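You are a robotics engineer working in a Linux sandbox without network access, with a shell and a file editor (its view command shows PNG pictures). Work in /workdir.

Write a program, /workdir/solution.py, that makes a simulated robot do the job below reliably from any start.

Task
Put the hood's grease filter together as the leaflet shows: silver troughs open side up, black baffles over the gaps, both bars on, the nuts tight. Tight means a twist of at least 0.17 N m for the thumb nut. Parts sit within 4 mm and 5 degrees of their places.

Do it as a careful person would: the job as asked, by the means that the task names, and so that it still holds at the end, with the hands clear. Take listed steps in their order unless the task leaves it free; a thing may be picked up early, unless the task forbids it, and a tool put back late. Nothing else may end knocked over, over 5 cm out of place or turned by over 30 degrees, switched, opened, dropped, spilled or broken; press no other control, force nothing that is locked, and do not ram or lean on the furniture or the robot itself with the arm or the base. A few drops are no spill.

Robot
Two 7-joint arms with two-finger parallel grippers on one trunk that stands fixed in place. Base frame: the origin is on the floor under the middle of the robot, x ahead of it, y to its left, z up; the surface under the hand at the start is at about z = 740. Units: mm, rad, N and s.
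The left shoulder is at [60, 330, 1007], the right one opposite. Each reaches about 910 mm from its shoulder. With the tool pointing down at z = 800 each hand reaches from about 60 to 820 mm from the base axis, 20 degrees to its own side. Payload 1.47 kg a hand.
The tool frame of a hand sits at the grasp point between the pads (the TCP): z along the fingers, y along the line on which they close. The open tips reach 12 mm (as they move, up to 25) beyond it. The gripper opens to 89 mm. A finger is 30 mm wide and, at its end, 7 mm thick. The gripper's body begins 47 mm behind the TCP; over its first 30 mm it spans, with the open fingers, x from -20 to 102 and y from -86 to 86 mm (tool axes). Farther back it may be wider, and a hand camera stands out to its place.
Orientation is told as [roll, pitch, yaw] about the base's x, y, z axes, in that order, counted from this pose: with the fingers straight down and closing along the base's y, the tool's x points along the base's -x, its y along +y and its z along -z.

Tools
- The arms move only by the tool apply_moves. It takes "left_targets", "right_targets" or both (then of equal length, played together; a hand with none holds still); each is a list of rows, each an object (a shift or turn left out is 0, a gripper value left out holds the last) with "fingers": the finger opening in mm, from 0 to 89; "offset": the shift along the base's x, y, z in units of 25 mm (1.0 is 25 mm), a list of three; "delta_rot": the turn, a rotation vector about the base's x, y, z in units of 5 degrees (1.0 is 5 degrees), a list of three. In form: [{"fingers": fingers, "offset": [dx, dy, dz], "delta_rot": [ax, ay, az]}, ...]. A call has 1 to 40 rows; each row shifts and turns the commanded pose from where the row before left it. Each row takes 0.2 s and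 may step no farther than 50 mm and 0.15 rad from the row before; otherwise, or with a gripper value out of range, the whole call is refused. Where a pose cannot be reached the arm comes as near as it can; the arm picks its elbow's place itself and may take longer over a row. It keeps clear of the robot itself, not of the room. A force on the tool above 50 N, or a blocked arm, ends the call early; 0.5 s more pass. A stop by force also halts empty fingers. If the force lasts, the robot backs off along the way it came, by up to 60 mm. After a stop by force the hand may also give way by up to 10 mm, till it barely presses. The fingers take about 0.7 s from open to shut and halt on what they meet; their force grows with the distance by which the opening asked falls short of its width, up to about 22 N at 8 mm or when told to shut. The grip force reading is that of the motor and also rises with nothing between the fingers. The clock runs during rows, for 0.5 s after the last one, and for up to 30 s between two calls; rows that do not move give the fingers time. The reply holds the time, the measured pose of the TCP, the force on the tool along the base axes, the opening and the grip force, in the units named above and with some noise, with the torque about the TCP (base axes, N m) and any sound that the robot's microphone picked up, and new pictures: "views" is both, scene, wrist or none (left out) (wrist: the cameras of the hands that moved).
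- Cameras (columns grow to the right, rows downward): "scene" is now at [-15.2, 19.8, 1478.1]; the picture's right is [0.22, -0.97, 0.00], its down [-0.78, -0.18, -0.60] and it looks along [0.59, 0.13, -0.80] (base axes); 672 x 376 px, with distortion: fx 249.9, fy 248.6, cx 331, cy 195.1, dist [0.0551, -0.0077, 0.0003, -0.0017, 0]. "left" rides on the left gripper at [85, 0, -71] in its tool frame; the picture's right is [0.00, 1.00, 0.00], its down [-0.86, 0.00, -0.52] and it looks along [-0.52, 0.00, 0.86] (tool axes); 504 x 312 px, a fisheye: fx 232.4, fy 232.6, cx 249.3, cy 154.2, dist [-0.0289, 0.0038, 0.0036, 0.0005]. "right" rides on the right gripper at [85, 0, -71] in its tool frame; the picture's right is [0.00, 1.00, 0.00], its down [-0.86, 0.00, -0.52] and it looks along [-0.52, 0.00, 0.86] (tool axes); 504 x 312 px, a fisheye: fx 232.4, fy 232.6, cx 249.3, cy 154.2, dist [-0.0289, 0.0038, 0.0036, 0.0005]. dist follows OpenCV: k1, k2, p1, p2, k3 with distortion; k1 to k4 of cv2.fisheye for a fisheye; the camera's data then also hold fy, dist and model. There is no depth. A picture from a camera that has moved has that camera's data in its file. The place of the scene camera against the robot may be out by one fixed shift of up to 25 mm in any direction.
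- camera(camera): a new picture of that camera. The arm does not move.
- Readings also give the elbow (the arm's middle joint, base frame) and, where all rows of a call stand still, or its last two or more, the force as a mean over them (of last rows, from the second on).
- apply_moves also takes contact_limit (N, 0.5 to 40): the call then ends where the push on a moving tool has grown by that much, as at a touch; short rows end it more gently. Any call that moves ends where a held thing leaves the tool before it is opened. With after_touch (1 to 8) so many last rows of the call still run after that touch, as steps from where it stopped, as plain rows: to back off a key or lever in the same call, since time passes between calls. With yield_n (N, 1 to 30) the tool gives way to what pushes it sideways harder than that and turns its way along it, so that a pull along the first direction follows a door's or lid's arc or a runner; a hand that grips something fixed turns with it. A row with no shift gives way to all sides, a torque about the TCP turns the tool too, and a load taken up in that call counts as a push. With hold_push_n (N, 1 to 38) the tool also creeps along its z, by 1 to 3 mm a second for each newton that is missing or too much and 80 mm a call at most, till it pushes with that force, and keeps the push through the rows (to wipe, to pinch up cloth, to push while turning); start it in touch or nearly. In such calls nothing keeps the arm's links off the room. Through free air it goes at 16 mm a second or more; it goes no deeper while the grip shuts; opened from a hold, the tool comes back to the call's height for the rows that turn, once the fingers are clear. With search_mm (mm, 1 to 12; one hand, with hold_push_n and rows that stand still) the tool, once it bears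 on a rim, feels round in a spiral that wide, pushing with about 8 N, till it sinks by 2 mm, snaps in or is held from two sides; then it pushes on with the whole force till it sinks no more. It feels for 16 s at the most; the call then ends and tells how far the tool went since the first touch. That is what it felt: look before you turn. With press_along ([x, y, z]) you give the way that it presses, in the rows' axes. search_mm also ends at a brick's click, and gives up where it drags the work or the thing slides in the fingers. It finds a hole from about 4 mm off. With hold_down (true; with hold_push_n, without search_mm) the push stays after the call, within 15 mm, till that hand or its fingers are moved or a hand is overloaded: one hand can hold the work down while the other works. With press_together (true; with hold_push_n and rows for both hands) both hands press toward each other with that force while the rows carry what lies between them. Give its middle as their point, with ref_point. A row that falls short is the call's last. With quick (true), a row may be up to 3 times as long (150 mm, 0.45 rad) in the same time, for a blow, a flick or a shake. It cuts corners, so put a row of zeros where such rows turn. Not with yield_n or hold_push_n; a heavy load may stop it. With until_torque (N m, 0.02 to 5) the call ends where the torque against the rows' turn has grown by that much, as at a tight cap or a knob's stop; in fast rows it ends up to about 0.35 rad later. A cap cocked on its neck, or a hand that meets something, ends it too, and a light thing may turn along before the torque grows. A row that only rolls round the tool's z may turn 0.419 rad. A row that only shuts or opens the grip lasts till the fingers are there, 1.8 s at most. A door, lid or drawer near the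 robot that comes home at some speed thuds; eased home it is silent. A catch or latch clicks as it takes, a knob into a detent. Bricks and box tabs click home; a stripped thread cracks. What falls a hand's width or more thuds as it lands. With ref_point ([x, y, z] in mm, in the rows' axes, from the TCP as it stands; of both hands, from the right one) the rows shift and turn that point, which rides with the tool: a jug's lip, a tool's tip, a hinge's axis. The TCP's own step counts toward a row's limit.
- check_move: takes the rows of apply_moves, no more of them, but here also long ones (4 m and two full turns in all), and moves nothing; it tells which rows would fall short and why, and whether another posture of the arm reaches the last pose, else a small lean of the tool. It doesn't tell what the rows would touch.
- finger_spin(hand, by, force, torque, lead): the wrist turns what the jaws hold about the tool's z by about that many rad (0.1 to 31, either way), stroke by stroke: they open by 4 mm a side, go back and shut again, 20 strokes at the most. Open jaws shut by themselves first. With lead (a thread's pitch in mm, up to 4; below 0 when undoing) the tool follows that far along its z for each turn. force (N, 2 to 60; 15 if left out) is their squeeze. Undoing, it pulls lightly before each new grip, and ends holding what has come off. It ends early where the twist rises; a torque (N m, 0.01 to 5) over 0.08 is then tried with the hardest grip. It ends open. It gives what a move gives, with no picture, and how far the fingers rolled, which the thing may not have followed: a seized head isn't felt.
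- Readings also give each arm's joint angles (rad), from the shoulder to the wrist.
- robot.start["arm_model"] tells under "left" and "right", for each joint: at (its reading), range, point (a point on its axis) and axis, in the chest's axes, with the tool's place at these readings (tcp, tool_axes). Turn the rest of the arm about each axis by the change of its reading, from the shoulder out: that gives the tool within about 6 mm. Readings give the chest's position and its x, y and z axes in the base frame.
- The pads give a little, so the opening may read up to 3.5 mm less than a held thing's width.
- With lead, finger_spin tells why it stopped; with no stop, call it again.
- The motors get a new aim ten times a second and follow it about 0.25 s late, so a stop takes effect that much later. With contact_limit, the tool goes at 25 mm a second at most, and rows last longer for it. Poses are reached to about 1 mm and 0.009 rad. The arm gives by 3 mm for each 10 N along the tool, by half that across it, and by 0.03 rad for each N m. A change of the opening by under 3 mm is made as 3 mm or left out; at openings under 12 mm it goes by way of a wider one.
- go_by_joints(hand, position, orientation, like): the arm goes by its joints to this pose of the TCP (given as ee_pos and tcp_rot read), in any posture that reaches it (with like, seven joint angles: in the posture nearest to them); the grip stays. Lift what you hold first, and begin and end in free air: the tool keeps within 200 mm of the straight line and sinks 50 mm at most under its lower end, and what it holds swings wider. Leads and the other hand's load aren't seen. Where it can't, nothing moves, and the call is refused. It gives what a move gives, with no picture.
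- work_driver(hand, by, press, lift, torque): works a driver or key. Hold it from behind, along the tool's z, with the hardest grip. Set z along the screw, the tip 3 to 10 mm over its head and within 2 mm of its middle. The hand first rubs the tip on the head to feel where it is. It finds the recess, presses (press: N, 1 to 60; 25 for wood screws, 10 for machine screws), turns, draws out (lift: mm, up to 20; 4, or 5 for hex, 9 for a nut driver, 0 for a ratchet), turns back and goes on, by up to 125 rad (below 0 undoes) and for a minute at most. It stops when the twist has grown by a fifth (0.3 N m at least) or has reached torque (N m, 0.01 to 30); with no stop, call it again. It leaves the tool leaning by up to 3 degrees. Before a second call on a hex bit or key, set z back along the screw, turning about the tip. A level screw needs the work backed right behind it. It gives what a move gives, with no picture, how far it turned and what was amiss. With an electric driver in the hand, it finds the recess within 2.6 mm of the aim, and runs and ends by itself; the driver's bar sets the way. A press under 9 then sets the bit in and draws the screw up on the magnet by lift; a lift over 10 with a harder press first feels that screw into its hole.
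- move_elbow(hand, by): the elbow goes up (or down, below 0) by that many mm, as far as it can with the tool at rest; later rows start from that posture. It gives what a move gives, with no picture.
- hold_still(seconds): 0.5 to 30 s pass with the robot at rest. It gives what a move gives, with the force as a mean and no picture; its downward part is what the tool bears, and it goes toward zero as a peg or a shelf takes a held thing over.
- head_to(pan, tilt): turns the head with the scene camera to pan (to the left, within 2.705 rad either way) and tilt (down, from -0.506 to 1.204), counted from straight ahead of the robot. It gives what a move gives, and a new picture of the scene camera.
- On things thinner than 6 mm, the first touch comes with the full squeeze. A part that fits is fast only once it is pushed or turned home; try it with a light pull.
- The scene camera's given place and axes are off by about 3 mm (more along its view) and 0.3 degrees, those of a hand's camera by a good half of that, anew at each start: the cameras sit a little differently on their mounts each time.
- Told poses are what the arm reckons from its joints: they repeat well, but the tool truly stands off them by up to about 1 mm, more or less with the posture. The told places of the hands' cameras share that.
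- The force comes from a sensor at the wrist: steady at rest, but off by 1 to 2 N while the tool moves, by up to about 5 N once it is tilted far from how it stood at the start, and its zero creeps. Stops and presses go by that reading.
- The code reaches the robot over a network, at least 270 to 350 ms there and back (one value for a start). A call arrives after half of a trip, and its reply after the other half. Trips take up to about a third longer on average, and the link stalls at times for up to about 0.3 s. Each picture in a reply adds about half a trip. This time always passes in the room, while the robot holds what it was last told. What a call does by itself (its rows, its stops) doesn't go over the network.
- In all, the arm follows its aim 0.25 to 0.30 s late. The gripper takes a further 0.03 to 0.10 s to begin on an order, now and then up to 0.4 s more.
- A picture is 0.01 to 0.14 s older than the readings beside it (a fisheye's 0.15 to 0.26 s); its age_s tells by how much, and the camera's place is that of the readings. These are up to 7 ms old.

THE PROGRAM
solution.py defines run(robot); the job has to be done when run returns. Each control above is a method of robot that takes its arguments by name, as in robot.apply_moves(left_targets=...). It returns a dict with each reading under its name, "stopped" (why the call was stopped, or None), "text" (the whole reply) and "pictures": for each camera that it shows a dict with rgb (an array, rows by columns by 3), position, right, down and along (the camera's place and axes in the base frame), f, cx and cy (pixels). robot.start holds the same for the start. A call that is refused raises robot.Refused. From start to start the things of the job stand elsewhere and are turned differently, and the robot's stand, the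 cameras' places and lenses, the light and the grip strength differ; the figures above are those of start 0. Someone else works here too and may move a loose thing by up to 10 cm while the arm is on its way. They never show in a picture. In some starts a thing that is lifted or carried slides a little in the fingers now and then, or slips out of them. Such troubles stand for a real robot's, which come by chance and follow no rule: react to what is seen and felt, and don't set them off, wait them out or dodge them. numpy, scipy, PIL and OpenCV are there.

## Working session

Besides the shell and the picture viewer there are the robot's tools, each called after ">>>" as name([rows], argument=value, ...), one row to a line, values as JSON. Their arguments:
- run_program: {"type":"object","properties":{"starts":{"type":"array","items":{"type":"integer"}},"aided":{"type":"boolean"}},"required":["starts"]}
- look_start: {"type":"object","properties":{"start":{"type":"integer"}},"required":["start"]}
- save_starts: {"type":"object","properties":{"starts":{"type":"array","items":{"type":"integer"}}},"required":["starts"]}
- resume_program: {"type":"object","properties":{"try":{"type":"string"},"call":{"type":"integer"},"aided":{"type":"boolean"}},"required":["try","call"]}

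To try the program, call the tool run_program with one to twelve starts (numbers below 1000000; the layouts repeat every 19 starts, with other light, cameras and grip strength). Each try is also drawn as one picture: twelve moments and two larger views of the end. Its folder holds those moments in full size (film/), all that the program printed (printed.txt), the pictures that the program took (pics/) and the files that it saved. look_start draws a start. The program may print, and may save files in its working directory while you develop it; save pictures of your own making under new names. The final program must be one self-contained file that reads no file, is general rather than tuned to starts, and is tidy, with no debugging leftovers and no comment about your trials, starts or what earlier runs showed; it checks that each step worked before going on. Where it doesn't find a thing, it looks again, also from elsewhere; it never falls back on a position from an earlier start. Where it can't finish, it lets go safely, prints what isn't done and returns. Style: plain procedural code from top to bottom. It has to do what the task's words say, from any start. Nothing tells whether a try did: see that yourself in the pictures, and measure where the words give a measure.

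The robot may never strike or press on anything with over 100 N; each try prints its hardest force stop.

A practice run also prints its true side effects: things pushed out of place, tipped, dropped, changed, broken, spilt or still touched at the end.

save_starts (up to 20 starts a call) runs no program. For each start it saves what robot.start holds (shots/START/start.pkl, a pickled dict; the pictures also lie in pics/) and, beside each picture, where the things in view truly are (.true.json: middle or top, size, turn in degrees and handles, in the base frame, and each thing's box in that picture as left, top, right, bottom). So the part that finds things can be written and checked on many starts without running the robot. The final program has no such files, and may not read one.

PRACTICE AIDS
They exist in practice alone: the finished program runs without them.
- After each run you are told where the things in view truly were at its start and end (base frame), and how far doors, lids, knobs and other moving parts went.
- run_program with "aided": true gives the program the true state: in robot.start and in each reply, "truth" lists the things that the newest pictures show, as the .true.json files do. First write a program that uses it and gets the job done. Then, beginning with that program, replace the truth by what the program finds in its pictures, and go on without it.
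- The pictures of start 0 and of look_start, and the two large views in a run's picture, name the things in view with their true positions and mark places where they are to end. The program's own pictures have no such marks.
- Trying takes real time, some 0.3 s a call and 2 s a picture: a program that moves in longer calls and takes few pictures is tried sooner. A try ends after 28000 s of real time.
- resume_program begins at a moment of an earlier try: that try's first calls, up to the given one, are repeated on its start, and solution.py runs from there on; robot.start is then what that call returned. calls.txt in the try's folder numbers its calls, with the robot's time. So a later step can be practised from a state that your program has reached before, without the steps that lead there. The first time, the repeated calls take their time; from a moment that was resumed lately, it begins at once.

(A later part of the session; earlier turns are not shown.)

>>> run_program(starts=[523,524,525,526,527,528,529,530,531,532,533,534])

```text
start 523: the program ran to its end; ended at 1687 s after 584 calls; force stops 0; side effects: none; picture: runs/050_start523/film.png
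truly, at the start (base frame, mm): filter frame middle [572.0, 46.0, 759.0], turned -94.0 degrees; silver trough middle [487.0, 311.0, 756.0], turned 3.0 degrees; silver trough middle [547.0, 314.0, 756.0], turned 3.0 degrees; silver trough middle [607.0, 317.0, 756.0], turned 3.0 degrees; silver trough middle [667.0, 320.0, 756.0], turned 3.0 degrees; silver trough middle [727.0, 323.0, 756.0], turned 3.0 degrees; black baffle middle [561.0, -223.0, 755.0], turned 0.0 degrees; black baffle middle [621.0, -223.0, 755.0], turned 0.0 degrees; black baffle middle [681.0, -223.0, 755.0], turned 0.0 degrees; black baffle middle [741.0, -224.0, 755.0], turned 0.0 degrees; clamp bar middle [605.0, 455.0, 759.0], turned 3.0 degrees; clamp bar middle [625.0, -361.0, 759.0], turned 0.0 degrees; thumb nut middle [501.0, -142.0, 755.0], turned -90.0 degrees; thumb nut middle [459.0, -208.0, 752.0], turned 159.0 degrees; thumb nut middle [458.0, -134.0, 751.0], turned 98.0 degrees; thumb nut middle [466.0, -300.0, 755.0], turned -90.0 degrees
truly, at the end (base frame, mm): filter frame middle [573.0, 46.0, 759.0], turned -93.0 degrees; silver trough middle [578.0, 142.0, 752.0], turned 87.0 degrees; silver trough middle [575.0, 94.0, 752.0], turned 87.0 degrees; silver trough middle [572.0, 46.0, 752.0], turned 87.0 degrees; silver trough middle [571.0, -2.0, 752.0], turned 87.0 degrees; silver trough middle [567.0, -50.0, 752.0], turned 87.0 degrees; black baffle middle [568.0, -28.0, 757.0], turned -93.0 degrees; black baffle middle [572.0, 21.0, 757.0], turned -93.0 degrees; black baffle middle [574.0, 68.0, 757.0], turned -93.0 degrees; black baffle middle [577.0, 117.0, 757.0], turned -93.0 degrees; clamp bar middle [658.0, 42.0, 775.0], turned -93.0 degrees; clamp bar middle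 [488.0, 51.0, 775.0], turned 87.0 degrees; thumb nut middle [651.0, -81.0, 777.0], turned -54.0 degrees; thumb nut middle [494.0, 173.0, 777.0], turned -83.0 degrees; thumb nut middle [481.0, -72.0, 777.0], turned 47.0 degrees; thumb nut middle [664.0, 165.0, 777.0], turned 117.0 degrees
The filter is assembled and its nuts are tight.

start 524: the program ran to its end; ended at 1827 s after 701 calls; force stops 0; side effects: none; picture: runs/050_start524/film.png
truly, at the start (base frame, mm): filter frame middle [620.0, 1.0, 759.0], turned -173.0 degrees; silver trough middle [505.0, 315.0, 756.0], turned 0.0 degrees; silver trough middle [565.0, 315.0, 756.0], turned 0.0 degrees; silver trough middle [625.0, 315.0, 756.0], turned 0.0 degrees; silver trough middle [685.0, 315.0, 756.0], turned 0.0 degrees; silver trough middle [745.0, 315.0, 756.0], turned 0.0 degrees; black baffle middle [559.0, -238.0, 755.0], turned 0.0 degrees; black baffle middle [619.0, -238.0, 755.0], turned 0.0 degrees; black baffle middle [679.0, -238.0, 755.0], turned 0.0 degrees; black baffle middle [739.0, -238.0, 755.0], turned 0.0 degrees; clamp bar middle [630.0, 453.0, 759.0], turned 0.0 degrees; clamp bar middle [624.0, -376.0, 759.0], turned 0.0 degrees; thumb nut middle [467.0, -283.0, 755.0], turned -171.0 degrees; thumb nut middle [792.0, -344.0, 751.0], turned 86.0 degrees; thumb nut middle [792.0, -243.0, 751.0], turned 123.0 degrees; thumb nut middle [471.0, -179.0, 755.0], turned -60.0 degrees
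truly, at the end (base frame, mm): filter frame middle [615.0, 2.0, 759.0], turned -173.0 degrees; silver trough middle [710.0, 14.0, 752.0], turned 7.0 degrees; silver trough middle [662.0, 7.0, 752.0], turned 7.0 degrees; silver trough middle [615.0, 3.0, 752.0], turned 7.0 degrees; silver trough middle [567.0, -3.0, 752.0], turned 7.0 degrees; silver trough middle [520.0, -9.0, 752.0], turned 7.0 degrees; black baffle middle [687.0, 11.0, 757.0], turned 7.0 degrees; black baffle middle [639.0, 5.0, 757.0], turned 7.0 degrees; black baffle middle [591.0, 0.0, 757.0], turned 7.0 degrees; black baffle middle [543.0, -6.0, 757.0], turned 7.0 degrees; clamp bar middle [605.0, 87.0, 775.0], turned 7.0 degrees; clamp bar middle [625.0, -81.0, 775.0], turned 7.0 degrees; thumb nut middle [747.0, -67.0, 777.0], turned -128.0 degrees; thumb nut middle [727.0, 101.0, 777.0], turned 5.0 degrees; thumb nut middle [482.0, 72.0, 777.0], turned -163.0 degrees; thumb nut middle [503.0, -97.0, 777.0], turned 35.0 degrees
Setback: the right arm was stopped: stopped in row 5 (right hand): the held thing left the tool; the commanded pose is now the measured one
Setback: the left arm was stopped: stopped in row 4 (left hand): the held thing left the tool; the commanded pose is now the measured one
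The filter is assembled and its nuts are tight.

start 525: the program ran to its end; ended at 1635 s after 600 calls; force stops 0; side effects: none; picture: runs/050_start525/film.png
truly, at the start (base frame, mm): filter frame middle [564.0, 42.0, 759.0], turned -93.0 degrees; silver trough middle [492.0, 319.0, 756.0], turned -1.0 degrees; silver trough middle [552.0, 318.0, 756.0], turned -1.0 degrees; silver trough middle [629.0, 322.0, 756.0], turned -1.0 degrees; silver trough middle [672.0, 315.0, 756.0], turned -1.0 degrees; silver trough middle [732.0, 313.0, 756.0], turned -1.0 degrees; black baffle middle [565.0, -235.0, 755.0], turned 0.0 degrees; black baffle middle [625.0, -235.0, 755.0], turned 0.0 degrees; black baffle middle [685.0, -235.0, 755.0], turned 0.0 degrees; black baffle middle [745.0, -235.0, 755.0], turned 0.0 degrees; clamp bar middle [620.0, 454.0, 759.0], turned -1.0 degrees; clamp bar middle [656.0, -372.0, 759.0], turned -177.0 degrees; thumb nut middle [476.0, -132.0, 755.0], turned 176.0 degrees; thumb nut middle [522.0, -165.0, 755.0], turned 97.0 degrees; thumb nut middle [505.0, -265.0, 755.0], turned -90.0 degrees; thumb nut middle [490.0, -210.0, 755.0], turned -110.0 degrees
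truly, at the end (base frame, mm): filter frame middle [562.0, 42.0, 759.0], turned -93.0 degrees; silver trough middle [567.0, 138.0, 752.0], turned 87.0 degrees; silver trough middle [565.0, 90.0, 752.0], turned 87.0 degrees; silver trough middle [559.0, -5.0, 752.0], turned 87.0 degrees; silver trough middle [556.0, -53.0, 752.0], turned 87.0 degrees; silver trough middle [562.0, 43.0, 752.0], turned 87.0 degrees; black baffle middle [558.0, -29.0, 757.0], turned -94.0 degrees; black baffle middle [560.0, 18.0, 757.0], turned -93.0 degrees; black baffle middle [563.0, 65.0, 757.0], turned -93.0 degrees; black baffle middle [566.0, 113.0, 757.0], turned 87.0 degrees; clamp bar middle [647.0, 38.0, 775.0], turned -93.0 degrees; clamp bar middle [477.0, 47.0, 775.0], turned -93.0 degrees; thumb nut middle [484.0, 170.0, 777.0], turned -99.0 degrees; thumb nut middle [654.0, 160.0, 777.0], turned -17.0 degrees; thumb nut middle [471.0, -76.0, 777.0], turned -10.0 degrees; thumb nut middle [640.0, -85.0, 777.0], turned -134.0 degrees
Setback: the fingers met something on their way to the trough
Setback: the fingers met something on their way to the trough
Setback: the bar is not where it was seen
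The filter is assembled and its nuts are tight.

start 526: the program ran to its end; ended at 1726 s after 578 calls; force stops 0; side effects: none; picture: runs/050_start526/film.png
truly, at the start (base frame, mm): filter frame middle [613.0, 25.0, 759.0], turned 179.0 degrees; silver trough middle [485.0, 275.0, 756.0], turned -2.0 degrees; silver trough middle [545.0, 273.0, 756.0], turned -2.0 degrees; silver trough middle [605.0, 272.0, 756.0], turned -2.0 degrees; silver trough middle [665.0, 270.0, 756.0], turned -2.0 degrees; silver trough middle [725.0, 269.0, 756.0], turned -2.0 degrees; black baffle middle [550.0, -232.0, 755.0], turned -3.0 degrees; black baffle middle [610.0, -235.0, 755.0], turned -3.0 degrees; black baffle middle [670.0, -239.0, 755.0], turned -3.0 degrees; black baffle middle [730.0, -242.0, 755.0], turned -3.0 degrees; clamp bar middle [613.0, 410.0, 759.0], turned -2.0 degrees; clamp bar middle [607.0, -373.0, 759.0], turned -3.0 degrees; thumb nut middle [499.0, -295.0, 755.0], turned 100.0 degrees; thumb nut middle [787.0, -205.0, 750.0], turned 80.0 degrees; thumb nut middle [453.0, -128.0, 751.0], turned -104.0 degrees; thumb nut middle [460.0, -201.0, 755.0], turned 123.0 degrees
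truly, at the end (base frame, mm): filter frame middle [607.0, 23.0, 759.0], turned 179.0 degrees; silver trough middle [703.0, 21.0, 752.0], turned -2.0 degrees; silver trough middle [655.0, 21.0, 752.0], turned -1.0 degrees; silver trough middle [606.0, 23.0, 752.0], turned -1.0 degrees; silver trough middle [559.0, 24.0, 752.0], turned -1.0 degrees; silver trough middle [512.0, 25.0, 752.0], turned -1.0 degrees; black baffle middle [679.0, 22.0, 757.0], turned -2.0 degrees; black baffle middle [632.0, 23.0, 757.0], turned -1.0 degrees; black baffle middle [584.0, 24.0, 757.0], turned -1.0 degrees; black baffle middle [535.0, 25.0, 757.0], turned -1.0 degrees; clamp bar middle [609.0, 107.0, 775.0], turned -1.0 degrees; clamp bar middle [605.0, -63.0, 775.0], turned -1.0 degrees; thumb nut middle [482.0, -59.0, 777.0], turned -152.0 degrees; thumb nut middle [732.0, 105.0, 777.0], turned -129.0 degrees; thumb nut middle [486.0, 111.0, 777.0], turned -54.0 degrees; thumb nut middle [728.0, -65.0, 777.0], turned 176.0 degrees
The filter is assembled and its nuts are tight.

start 527: the program ran to its end; ended at 2156 s after 840 calls; force stops 0; side effects: none; picture: runs/050_start527/film.png
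truly, at the start (base frame, mm): filter frame middle [658.0, 43.0, 759.0], turned -88.0 degrees; silver trough middle [535.0, 319.0, 756.0], turned -2.0 degrees; silver trough middle [595.0, 317.0, 756.0], turned -2.0 degrees; silver trough middle [655.0, 315.0, 756.0], turned -2.0 degrees; silver trough middle [714.0, 313.0, 756.0], turned -2.0 degrees; silver trough middle [774.0, 311.0, 756.0], turned -2.0 degrees; black baffle middle [615.0, -235.0, 755.0], turned 0.0 degrees; black baffle middle [675.0, -235.0, 755.0], turned 0.0 degrees; black baffle middle [735.0, -235.0, 755.0], turned 0.0 degrees; black baffle middle [812.0, -208.0, 755.0], turned -176.0 degrees; clamp bar middle [664.0, 453.0, 759.0], turned -2.0 degrees; clamp bar middle [680.0, -373.0, 759.0], turned 0.0 degrees; thumb nut middle [512.0, -170.0, 751.0], turned 94.0 degrees; thumb nut middle [500.0, -229.0, 752.0], turned 94.0 degrees; thumb nut middle [535.0, -276.0, 755.0], turned 136.0 degrees; thumb nut middle [511.0, -336.0, 749.0], turned 153.0 degrees
truly, at the end (base frame, mm): filter frame middle [653.0, 45.0, 759.0], turned -88.0 degrees; silver trough middle [650.0, 141.0, 752.0], turned 92.0 degrees; silver trough middle [652.0, 93.0, 752.0], turned 91.0 degrees; silver trough middle [653.0, 45.0, 752.0], turned 91.0 degrees; silver trough middle [654.0, -3.0, 752.0], turned 92.0 degrees; silver trough middle [655.0, -51.0, 752.0], turned 92.0 degrees; black baffle middle [654.0, -29.0, 757.0], turned -88.0 degrees; black baffle middle [651.0, 119.0, 757.0], turned 92.0 degrees; black baffle middle [653.0, 19.0, 757.0], turned -88.0 degrees; black baffle middle [653.0, 69.0, 757.0], turned -88.0 degrees; clamp bar middle [739.0, 47.0, 775.0], turned -88.0 degrees; clamp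 bar middle [568.0, 42.0, 775.0], turned 91.0 degrees; thumb nut middle [741.0, -75.0, 777.0], turned 35.0 degrees; thumb nut middle [735.0, 170.0, 777.0], turned 178.0 degrees; thumb nut middle [565.0, 166.0, 777.0], turned -173.0 degrees; thumb nut middle [572.0, -80.0, 777.0], turned 2.0 degrees
Setback: the right arm was stopped: stopped in row 6 (right hand): the held thing left the tool; the commanded pose is now the measured one
Setback: the baffle is not where it was seen
Setback: the right arm was stopped: stopped in row 4 (right hand): the held thing left the tool; the commanded pose is now the measured one
Setback: the fingers did not get hold of the nut
Setback: the right arm was stopped: stopped in row 4 (right hand): the held thing left the tool; the commanded pose is now the measured one
The filter is assembled and its nuts are tight.

start 528: the program ran to its end; ended at 1683 s after 617 calls; force stops 0; side effects: none; picture: runs/050_start528/film.png
truly, at the start (base frame, mm): filter frame middle [594.0, 31.0, 759.0], turned 177.0 degrees; silver trough middle [460.0, 298.0, 755.0], turned -32.0 degrees; silver trough middle [565.0, 315.0, 756.0], turned 0.0 degrees; silver trough middle [625.0, 315.0, 756.0], turned 0.0 degrees; silver trough middle [685.0, 315.0, 756.0], turned 0.0 degrees; silver trough middle [745.0, 315.0, 756.0], turned 0.0 degrees; black baffle middle [565.0, -235.0, 755.0], turned 0.0 degrees; black baffle middle [625.0, -235.0, 755.0], turned 0.0 degrees; black baffle middle [685.0, -235.0, 755.0], turned 0.0 degrees; black baffle middle [745.0, -235.0, 755.0], turned 0.0 degrees; clamp bar middle [550.0, 459.0, 759.0], turned -176.0 degrees; clamp bar middle [593.0, -381.0, 759.0], turned 172.0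 degrees; thumb nut middle [507.0, -196.0, 755.0], turned -1.0 degrees; thumb nut middle [517.0, -305.0, 755.0], turned 169.0 degrees; thumb nut middle [505.0, -265.0, 755.0], turned -90.0 degrees; thumb nut middle [461.0, -264.0, 749.0], turned 166.0 degrees
truly, at the end (base frame, mm): filter frame middle [581.0, 33.0, 759.0], turned 177.0 degrees; silver trough middle [677.0, 28.0, 752.0], turned -3.0 degrees; silver trough middle [629.0, 30.0, 752.0], turned -3.0 degrees; silver trough middle [581.0, 32.0, 752.0], turned -3.0 degrees; silver trough middle [534.0, 35.0, 752.0], turned -3.0 degrees; silver trough middle [486.0, 37.0, 752.0], turned -2.0 degrees; black baffle middle [605.0, 32.0, 757.0], turned -2.0 degrees; black baffle middle [654.0, 30.0, 757.0], turned -2.0 degrees; black baffle middle [558.0, 33.0, 757.0], turned -3.0 degrees; black baffle middle [510.0, 35.0, 757.0], turned -2.0 degrees; clamp bar middle [585.0, 118.0, 775.0], turned 177.0 degrees; clamp bar middle [578.0, -53.0, 775.0], turned 177.0 degrees; thumb nut middle [462.0, 123.0, 777.0], turned -42.0 degrees; thumb nut middle [454.0, -47.0, 777.0], turned -80.0 degrees; thumb nut middle [700.0, -58.0, 777.0], turned -115.0 degrees; thumb nut middle [708.0, 112.0, 777.0], turned -73.0 degrees
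Setback: the fingers did not get hold of the trough
The filter is assembled and its nuts are tight.

start 529: the program ran to its end; ended at 1476 s after 514 calls; force stops 0; side effects: none; picture: runs/050_start529/film.png
truly, at the start (base frame, mm): filter frame middle [572.0, 47.0, 759.0], turned -97.0 degrees; silver trough middle [460.0, 413.0, 753.0], turned 179.0 degrees; silver trough middle [565.0, 315.0, 756.0], turned 0.0 degrees; silver trough middle [625.0, 315.0, 756.0], turned 0.0 degrees; silver trough middle [685.0, 315.0, 756.0], turned 0.0 degrees; silver trough middle [745.0, 315.0, 756.0], turned 0.0 degrees; black baffle middle [546.0, -231.0, 755.0], turned -1.0 degrees; black baffle middle [606.0, -231.0, 755.0], turned -1.0 degrees; black baffle middle [666.0, -232.0, 755.0], turned -1.0 degrees; black baffle middle [726.0, -233.0, 755.0], turned -1.0 degrees; clamp bar middle [630.0, 453.0, 759.0], turned 0.0 degrees; clamp bar middle [609.0, -369.0, 759.0], turned -1.0 degrees; thumb nut middle [487.0, -150.0, 755.0], turned -91.0 degrees; thumb nut middle [461.0, -197.0, 755.0], turned -168.0 degrees; thumb nut middle [486.0, -260.0, 755.0], turned -91.0 degrees; thumb nut middle [467.0, -326.0, 755.0], turned -112.0 degrees
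truly, at the end (base frame, mm): filter frame middle [571.0, 47.0, 759.0], turned -96.0 degrees; silver trough middle [582.0, 142.0, 752.0], turned -96.0 degrees; silver trough middle [577.0, 94.0, 752.0], turned 84.0 degrees; silver trough middle [571.0, 46.0, 752.0], turned 84.0 degrees; silver trough middle [566.0, -1.0, 752.0], turned 84.0 degrees; silver trough middle [561.0, -49.0, 752.0], turned 84.0 degrees; black baffle middle [564.0, -27.0, 757.0], turned -96.0 degrees; black baffle middle [569.0, 21.0, 757.0], turned -96.0 degrees; black baffle middle [574.0, 69.0, 757.0], turned -96.0 degrees; black baffle middle [579.0, 117.0, 757.0], turned -96.0 degrees; clamp bar middle [487.0, 56.0, 775.0], turned -96.0 degrees; clamp bar middle [656.0, 38.0, 775.0], turned 84.0 degrees; thumb nut middle [669.0, 160.0, 777.0], turned 119.0 degrees; thumb nut middle [473.0, -66.0, 777.0], turned -146.0 degrees; thumb nut middle [500.0, 178.0, 777.0], turned -153.0 degrees; thumb nut middle [642.0, -85.0, 777.0], turned -71.0 degrees
The filter is assembled and its nuts are tight.

start 530: the program ran to its end; ended at 1871 s after 688 calls; force stops 0; side effects: none; picture: runs/050_start530/film.png
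truly, at the start (base frame, mm): filter frame middle [640.0, 140.0, 759.0], turned -90.0 degrees; silver trough middle [517.0, 396.0, 756.0], turned -150.0 degrees; silver trough middle [615.0, 415.0, 756.0], turned 0.0 degrees; silver trough middle [662.0, 397.0, 756.0], turned -178.0 degrees; silver trough middle [735.0, 415.0, 756.0], turned 0.0 degrees; silver trough middle [795.0, 415.0, 756.0], turned 0.0 degrees; black baffle middle [601.0, -137.0, 755.0], turned -2.0 degrees; black baffle middle [661.0, -139.0, 755.0], turned -2.0 degrees; black baffle middle [721.0, -141.0, 755.0], turned -2.0 degrees; black baffle middle [781.0, -143.0, 755.0], turned -2.0 degrees; clamp bar middle [680.0, 553.0, 759.0], turned 0.0 degrees; clamp bar middle [661.0, -277.0, 759.0], turned -2.0 degrees; thumb nut middle [539.0, -32.0, 755.0], turned -92.0 degrees; thumb nut middle [537.0, -93.0, 755.0], turned 9.0 degrees; thumb nut middle [509.0, -173.0, 755.0], turned 122.0 degrees; thumb nut middle [517.0, -220.0, 755.0], turned 88.0 degrees
truly, at the end (base frame, mm): filter frame middle [637.0, 142.0, 759.0], turned -90.0 degrees; silver trough middle [636.0, 239.0, 752.0], turned -90.0 degrees; silver trough middle [637.0, 190.0, 752.0], turned 90.0 degrees; silver trough middle [637.0, 142.0, 752.0], turned -90.0 degrees; silver trough middle [637.0, 94.0, 752.0], turned 90.0 degrees; silver trough middle [637.0, 46.0, 752.0], turned 90.0 degrees; black baffle middle [637.0, 68.0, 757.0], turned -90.0 degrees; black baffle middle [636.0, 215.0, 757.0], turned 90.0 degrees; black baffle middle [636.0, 165.0, 757.0], turned 90.0 degrees; black baffle middle [637.0, 116.0, 757.0], turned 90.0 degrees; clamp bar middle [721.0, 142.0, 775.0], turned -90.0 degrees;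 clamp bar middle [552.0, 142.0, 775.0], turned 90.0 degrees; thumb nut middle [722.0, 265.0, 777.0], turned 126.0 degrees; thumb nut middle [552.0, 265.0, 777.0], turned -1.0 degrees; thumb nut middle [723.0, 19.0, 777.0], turned 52.0 degrees; thumb nut middle [553.0, 19.0, 777.0], turned 95.0 degrees
Setback: the trough is no longer where it was
The filter is assembled and its nuts are tight.

start 531: the program ran to its end; ended at 2454 s after 960 calls; force stops 0; side effects: none; picture: runs/050_start531/film.png
truly, at the start (base frame, mm): filter frame middle [590.0, 40.0, 759.0], turned -90.0 degrees; silver trough middle [492.0, 302.0, 756.0], turned 2.0 degrees; silver trough middle [552.0, 305.0, 756.0], turned 2.0 degrees; silver trough middle [612.0, 307.0, 756.0], turned 2.0 degrees; silver trough middle [672.0, 310.0, 756.0], turned 2.0 degrees; silver trough middle [732.0, 313.0, 756.0], turned 2.0 degrees; black baffle middle [553.0, -222.0, 755.0], turned -3.0 degrees; black baffle middle [613.0, -225.0, 755.0], turned -3.0 degrees; black baffle middle [673.0, -229.0, 755.0], turned -3.0 degrees; black baffle middle [733.0, -233.0, 755.0], turned -3.0 degrees; clamp bar middle [611.0, 445.0, 759.0], turned 2.0 degrees; clamp bar middle [610.0, -363.0, 759.0], turned -3.0 degrees; thumb nut middle [448.0, -144.0, 752.0], turned 91.0 degrees; thumb nut middle [467.0, -266.0, 755.0], turned -161.0 degrees; thumb nut middle [493.0, -315.0, 755.0], turned -5.0 degrees; thumb nut middle [446.0, -188.0, 752.0], turned -98.0 degrees
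truly, at the end (base frame, mm): filter frame middle [592.0, 41.0, 759.0], turned -89.0 degrees; silver trough middle [589.0, 138.0, 752.0], turned 91.0 degrees; silver trough middle [590.0, 89.0, 752.0], turned 91.0 degrees; silver trough middle [591.0, 41.0, 752.0], turned 91.0 degrees; silver trough middle [593.0, -54.0, 752.0], turned 91.0 degrees; silver trough middle [592.0, -7.0, 752.0], turned 91.0 degrees; black baffle middle [593.0, -31.0, 757.0], turned -89.0 degrees; black baffle middle [593.0, 16.0, 757.0], turned -89.0 degrees; black baffle middle [591.0, 64.0, 757.0], turned -89.0 degrees; black baffle middle [590.0, 113.0, 757.0], turned -89.0 degrees; clamp bar middle [677.0, 43.0, 775.0], turned -89.0 degrees; clamp bar middle [507.0, 40.0, 775.0], turned 91.0 degrees; thumb nut middle [674.0, 166.0, 777.0], turned -99.0 degrees; thumb nut middle [679.0, -80.0, 777.0], turned -104.0 degrees; thumb nut middle [509.0, -83.0, 777.0], turned 89.0 degrees; thumb nut middle [504.0, 163.0, 777.0], turned 128.0 degrees
Setback: the left arm was stopped: stopped in row 3 (left hand): the held thing left the tool; the commanded pose is now the measured one
Setback: the trough is not where it was seen
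Setback: the left arm was stopped: stopped in row 6 (left hand): the held thing left the tool; the commanded pose is now the measured one
Setback: the trough is not where it was seen
Setback: the left arm was stopped: stopped in row 3 (left hand): the held thing left the tool; the commanded pose is now the measured one
Setback: the trough is not where it was seen
Setback: the trough is not where it was seen
Setback: the trough is no longer where it was
Setback: the trough is not where it was seen
Setback: the fingers did not get hold of the nut
The filter is assembled and its nuts are tight.

start 532: the program ran to its end; ended at 1760 s after 661 calls; force stops 0; side effects: none; picture: runs/050_start532/film.png
truly, at the start (base frame, mm): filter frame middle [611.0, 87.0, 759.0], turned 93.0 degrees; silver trough middle [544.0, 354.0, 756.0], turned 1.0 degrees; silver trough middle [854.0, 432.0, 748.0], turned 177.0 degrees; silver trough middle [664.0, 357.0, 756.0], turned 1.0 degrees; silver trough middle [724.0, 358.0, 756.0], turned 1.0 degrees; silver trough middle [784.0, 359.0, 756.0], turned 1.0 degrees; black baffle middle [608.0, -185.0, 755.0], turned 2.0 degrees; black baffle middle [668.0, -183.0, 755.0], turned 2.0 degrees; black baffle middle [728.0, -181.0, 755.0], turned 2.0 degrees; black baffle middle [788.0, -180.0, 755.0], turned 2.0 degrees; clamp bar middle [666.0, 495.0, 759.0], turned 1.0 degrees; clamp bar middle [678.0, -321.0, 759.0], turned 2.0 degrees; thumb nut middle [559.0, -99.0, 755.0], turned 116.0 degrees; thumb nut middle [505.0, -157.0, 751.0], turned 136.0 degrees; thumb nut middle [543.0, -236.0, 755.0], turned 80.0 degrees; thumb nut middle [509.0, -322.0, 749.0], turned 71.0 degrees
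truly, at the end (base frame, mm): filter frame middle [593.0, 84.0, 759.0], turned 93.0 degrees; silver trough middle [588.0, 180.0, 752.0], turned 93.0 degrees; silver trough middle [598.0, -12.0, 752.0], turned -87.0 degrees; silver trough middle [590.0, 132.0, 752.0], turned 93.0 degrees; silver trough middle [593.0, 84.0, 752.0], turned 93.0 degrees; silver trough middle [595.0, 36.0, 752.0], turned 93.0 degrees; black baffle middle [597.0, 11.0, 757.0], turned -87.0 degrees; black baffle middle [594.0, 58.0, 757.0], turned -87.0 degrees; black baffle middle [592.0, 106.0, 757.0], turned -87.0 degrees; black baffle middle [589.0, 155.0, 757.0], turned 93.0 degrees; clamp bar middle [678.0, 88.0, 775.0], turned -87.0 degrees; clamp bar middle [508.0, 80.0, 775.0], turned 93.0 degrees; thumb nut middle [515.0, -44.0, 777.0], turned 168.0 degrees; thumb nut middle [501.0, 202.0, 777.0], turned -165.0 degrees; thumb nut middle [685.0, -34.0, 777.0], turned 102.0 degrees; thumb nut middle [671.0, 212.0, 777.0], turned 175.0 degrees
Setback: the fingers did not get hold of the trough
The filter is assembled and its nuts are tight.

start 533: the program ran to its end; ended at 1689 s after 605 calls; force stops 0; side effects: none; picture: runs/050_start533/film.png
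truly, at the start (base frame, mm): filter frame middle [581.0, 11.0, 759.0], turned 10.0 degrees; silver trough middle [458.0, 247.0, 755.0], turned -146.0 degrees; silver trough middle [565.0, 265.0, 756.0], turned 0.0 degrees; silver trough middle [625.0, 265.0, 756.0], turned 0.0 degrees; silver trough middle [685.0, 265.0, 756.0], turned 0.0 degrees; silver trough middle [745.0, 265.0, 756.0], turned 0.0 degrees; black baffle middle [565.0, -240.0, 755.0], turned -176.0 degrees; black baffle middle [615.0, -283.0, 755.0], turned 1.0 degrees; black baffle middle [673.0, -243.0, 755.0], turned -174.0 degrees; black baffle middle [735.0, -279.0, 755.0], turned 1.0 degrees; clamp bar middle [630.0, 403.0, 759.0], turned 0.0 degrees; clamp bar middle [623.0, -420.0, 759.0], turned 1.0 degrees; thumb nut middle [678.0, -370.0, 755.0], turned -179.0 degrees; thumb nut middle [494.0, -261.0, 755.0], turned -89.0 degrees; thumb nut middle [446.0, -259.0, 752.0], turned -86.0 degrees; thumb nut middle [478.0, -354.0, 755.0], turned -174.0 degrees
truly, at the end (base frame, mm): filter frame middle [575.0, 10.0, 759.0], turned 10.0 degrees; silver trough middle [670.0, 28.0, 752.0], turned -170.0 degrees; silver trough middle [575.0, 9.0, 752.0], turned 10.0 degrees; silver trough middle [623.0, 18.0, 752.0], turned 10.0 degrees; silver trough middle [528.0, 1.0, 752.0], turned 10.0 degrees; silver trough middle [481.0, -8.0, 752.0], turned 10.0 degrees; black baffle middle [647.0, 24.0, 757.0], turned -170.0 degrees; black baffle middle [600.0, 15.0, 757.0], turned 10.0 degrees; black baffle middle [552.0, 6.0, 757.0], turned -170.0 degrees; black baffle middle [504.0, -2.0, 757.0], turned 10.0 degrees; clamp bar middle [560.0, 94.0, 775.0], turned 11.0 degrees; clamp bar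 middle [591.0, -73.0, 775.0], turned 10.0 degrees; thumb nut middle [439.0, 72.0, 777.0], turned -81.0 degrees; thumb nut middle [469.0, -96.0, 777.0], turned -66.0 degrees; thumb nut middle [681.0, 116.0, 777.0], turned 139.0 degrees; thumb nut middle [711.0, -52.0, 777.0], turned 147.0 degrees
Setback: the trough is not where it was seen
The filter is assembled and its nuts are tight.

start 534: the program ran to its end; ended at 1776 s after 676 calls; force stops 0; side effects: none; picture: runs/050_start534/film.png
truly, at the start (base frame, mm): filter frame middle [655.0, 10.0, 759.0], turned 163.0 degrees; silver trough middle [525.0, 279.0, 756.0], turned -1.0 degrees; silver trough middle [585.0, 278.0, 756.0], turned -1.0 degrees; silver trough middle [645.0, 278.0, 756.0], turned -1.0 degrees; silver trough middle [705.0, 277.0, 756.0], turned -1.0 degrees; silver trough middle [765.0, 276.0, 756.0], turned -1.0 degrees; black baffle middle [602.0, -258.0, 755.0], turned 1.0 degrees; black baffle middle [662.0, -257.0, 755.0], turned 1.0 degrees; black baffle middle [736.0, -235.0, 755.0], turned -177.0 degrees; black baffle middle [782.0, -254.0, 755.0], turned 1.0 degrees; clamp bar middle [728.0, 405.0, 759.0], turned 176.0 degrees; clamp bar middle [522.0, -387.0, 759.0], turned 0.0 degrees; thumb nut middle [546.0, -171.0, 755.0], turned -15.0 degrees; thumb nut middle [507.0, -165.0, 755.0], turned -149.0 degrees; thumb nut middle [507.0, -228.0, 755.0], turned -93.0 degrees; thumb nut middle [539.0, -276.0, 755.0], turned -32.0 degrees
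truly, at the end (base frame, mm): filter frame middle [648.0, 11.0, 759.0], turned 163.0 degrees; silver trough middle [739.0, -17.0, 752.0], turned -17.0 degrees; silver trough middle [693.0, -3.0, 752.0], turned -17.0 degrees; silver trough middle [647.0, 10.0, 752.0], turned -17.0 degrees; silver trough middle [601.0, 24.0, 752.0], turned -17.0 degrees; silver trough middle [556.0, 38.0, 752.0], turned -17.0 degrees; black baffle middle [717.0, -10.0, 757.0], turned -17.0 degrees; black baffle middle [671.0, 4.0, 757.0], turned -17.0 degrees; black baffle middle [624.0, 18.0, 757.0], turned 163.0 degrees; black baffle middle [578.0, 33.0, 757.0], turned -16.0 degrees; clamp bar middle [672.0, 92.0, 775.0], turned 163.0 degrees; clamp bar middle [624.0, -70.0, 775.0], turned -17.0 degrees; thumb nut middle [790.0, 57.0, 777.0], turned -8.0 degrees; thumb nut middle [506.0, -35.0, 777.0], turned -55.0 degrees; thumb nut middle [741.0, -106.0, 777.0], turned -142.0 degrees; thumb nut middle [554.0, 128.0, 777.0], turned 10.0 degrees
Setback: a trough does not sit in its place
The filter is assembled and its nuts are tight.
```

```bash
cd /workdir && md5sum solution.py && cat ends.py && ls runs/050_start531 && head -c 600 runs/050_start531/calls.txt
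```

```text
af07449ea928abac66a842d75de32786  solution.py
import re,sys,numpy as np
P={'silver trough':[(x,0,752) for x in(-96,-48,0,48,96)],'black baffle':[(x,0,757) for x in(-72,-24,24,72)],'clamp bar':[(0,y,775) for y in(-85,85)],'thumb nut':[(a*123.5,b*85,777) for a in(1,-1) for b in(1,-1)]}
for l in open(sys.argv[1]):
    s,t=l.split('|'); it=[(n.strip(),np.array(eval(p)),float(a)) for n,p,a in re.findall(r'([a-z ]+) middle (\[.*?\]), turned (\S+) degrees',t)]
    _,c,a=it[0]; R=np.array([[np.cos(np.radians(a)),np.sin(np.radians(a))],[-np.sin(np.radians(a)),np.cos(np.radians(a))]])
    out={}
    for n,p,b in it[1:]:
        q=np.r_[R@(p-c)[:2],p[2]]; d=np.linalg.norm(np.array(P[n])-q,axis=1); k=d.argmin()
        ang=0 if 'nut' in n else abs((b-a+90)%180-90)
        out.setdefault(n,[]).append((k,d[k],ang))
    print(s,'  '.join('%s %d/%d %.1fmm %.0fdeg'%(n.split()[1],len({k for k,_,_ in v}),len(P[n]),max(d for _,d,_ in v),max(x for _,_,x in v)) for n,v in out.items()))
calls.txt
film
film.png
pics
printed.txt
solution.py
1 2.1 s go_by_joints
2 5.0 s go_by_joints
3 7.1 s apply_moves
4 7.4 s camera
5 9.9 s apply_moves
6 10.3 s camera
7 12.9 s apply_moves
8 13.3 s camera
9 15.8 s apply_moves
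10 16.2 s camera
11 18.7 s apply_moves
12 19.1 s camera
13 23.2 s apply_moves
14 24.5 s go_by_joints
15 26.8 s apply_moves
16 27.2 s camera
17 29.7 s apply_moves
18 30.1 s camera
19 32.7 s apply_moves
20 33.1 s camera
21 35.6 s apply_moves
22 36.0 s camera
23 38.7 s apply_moves
24 39.0 s camera
25 53.1 s apply_moves
26 53.5 s camera
27 57.2 s apply_moves
28 57.6 s camera
29 61.3 s apply_moves
30 61.7 s camera
31 67.2 s apply_
```

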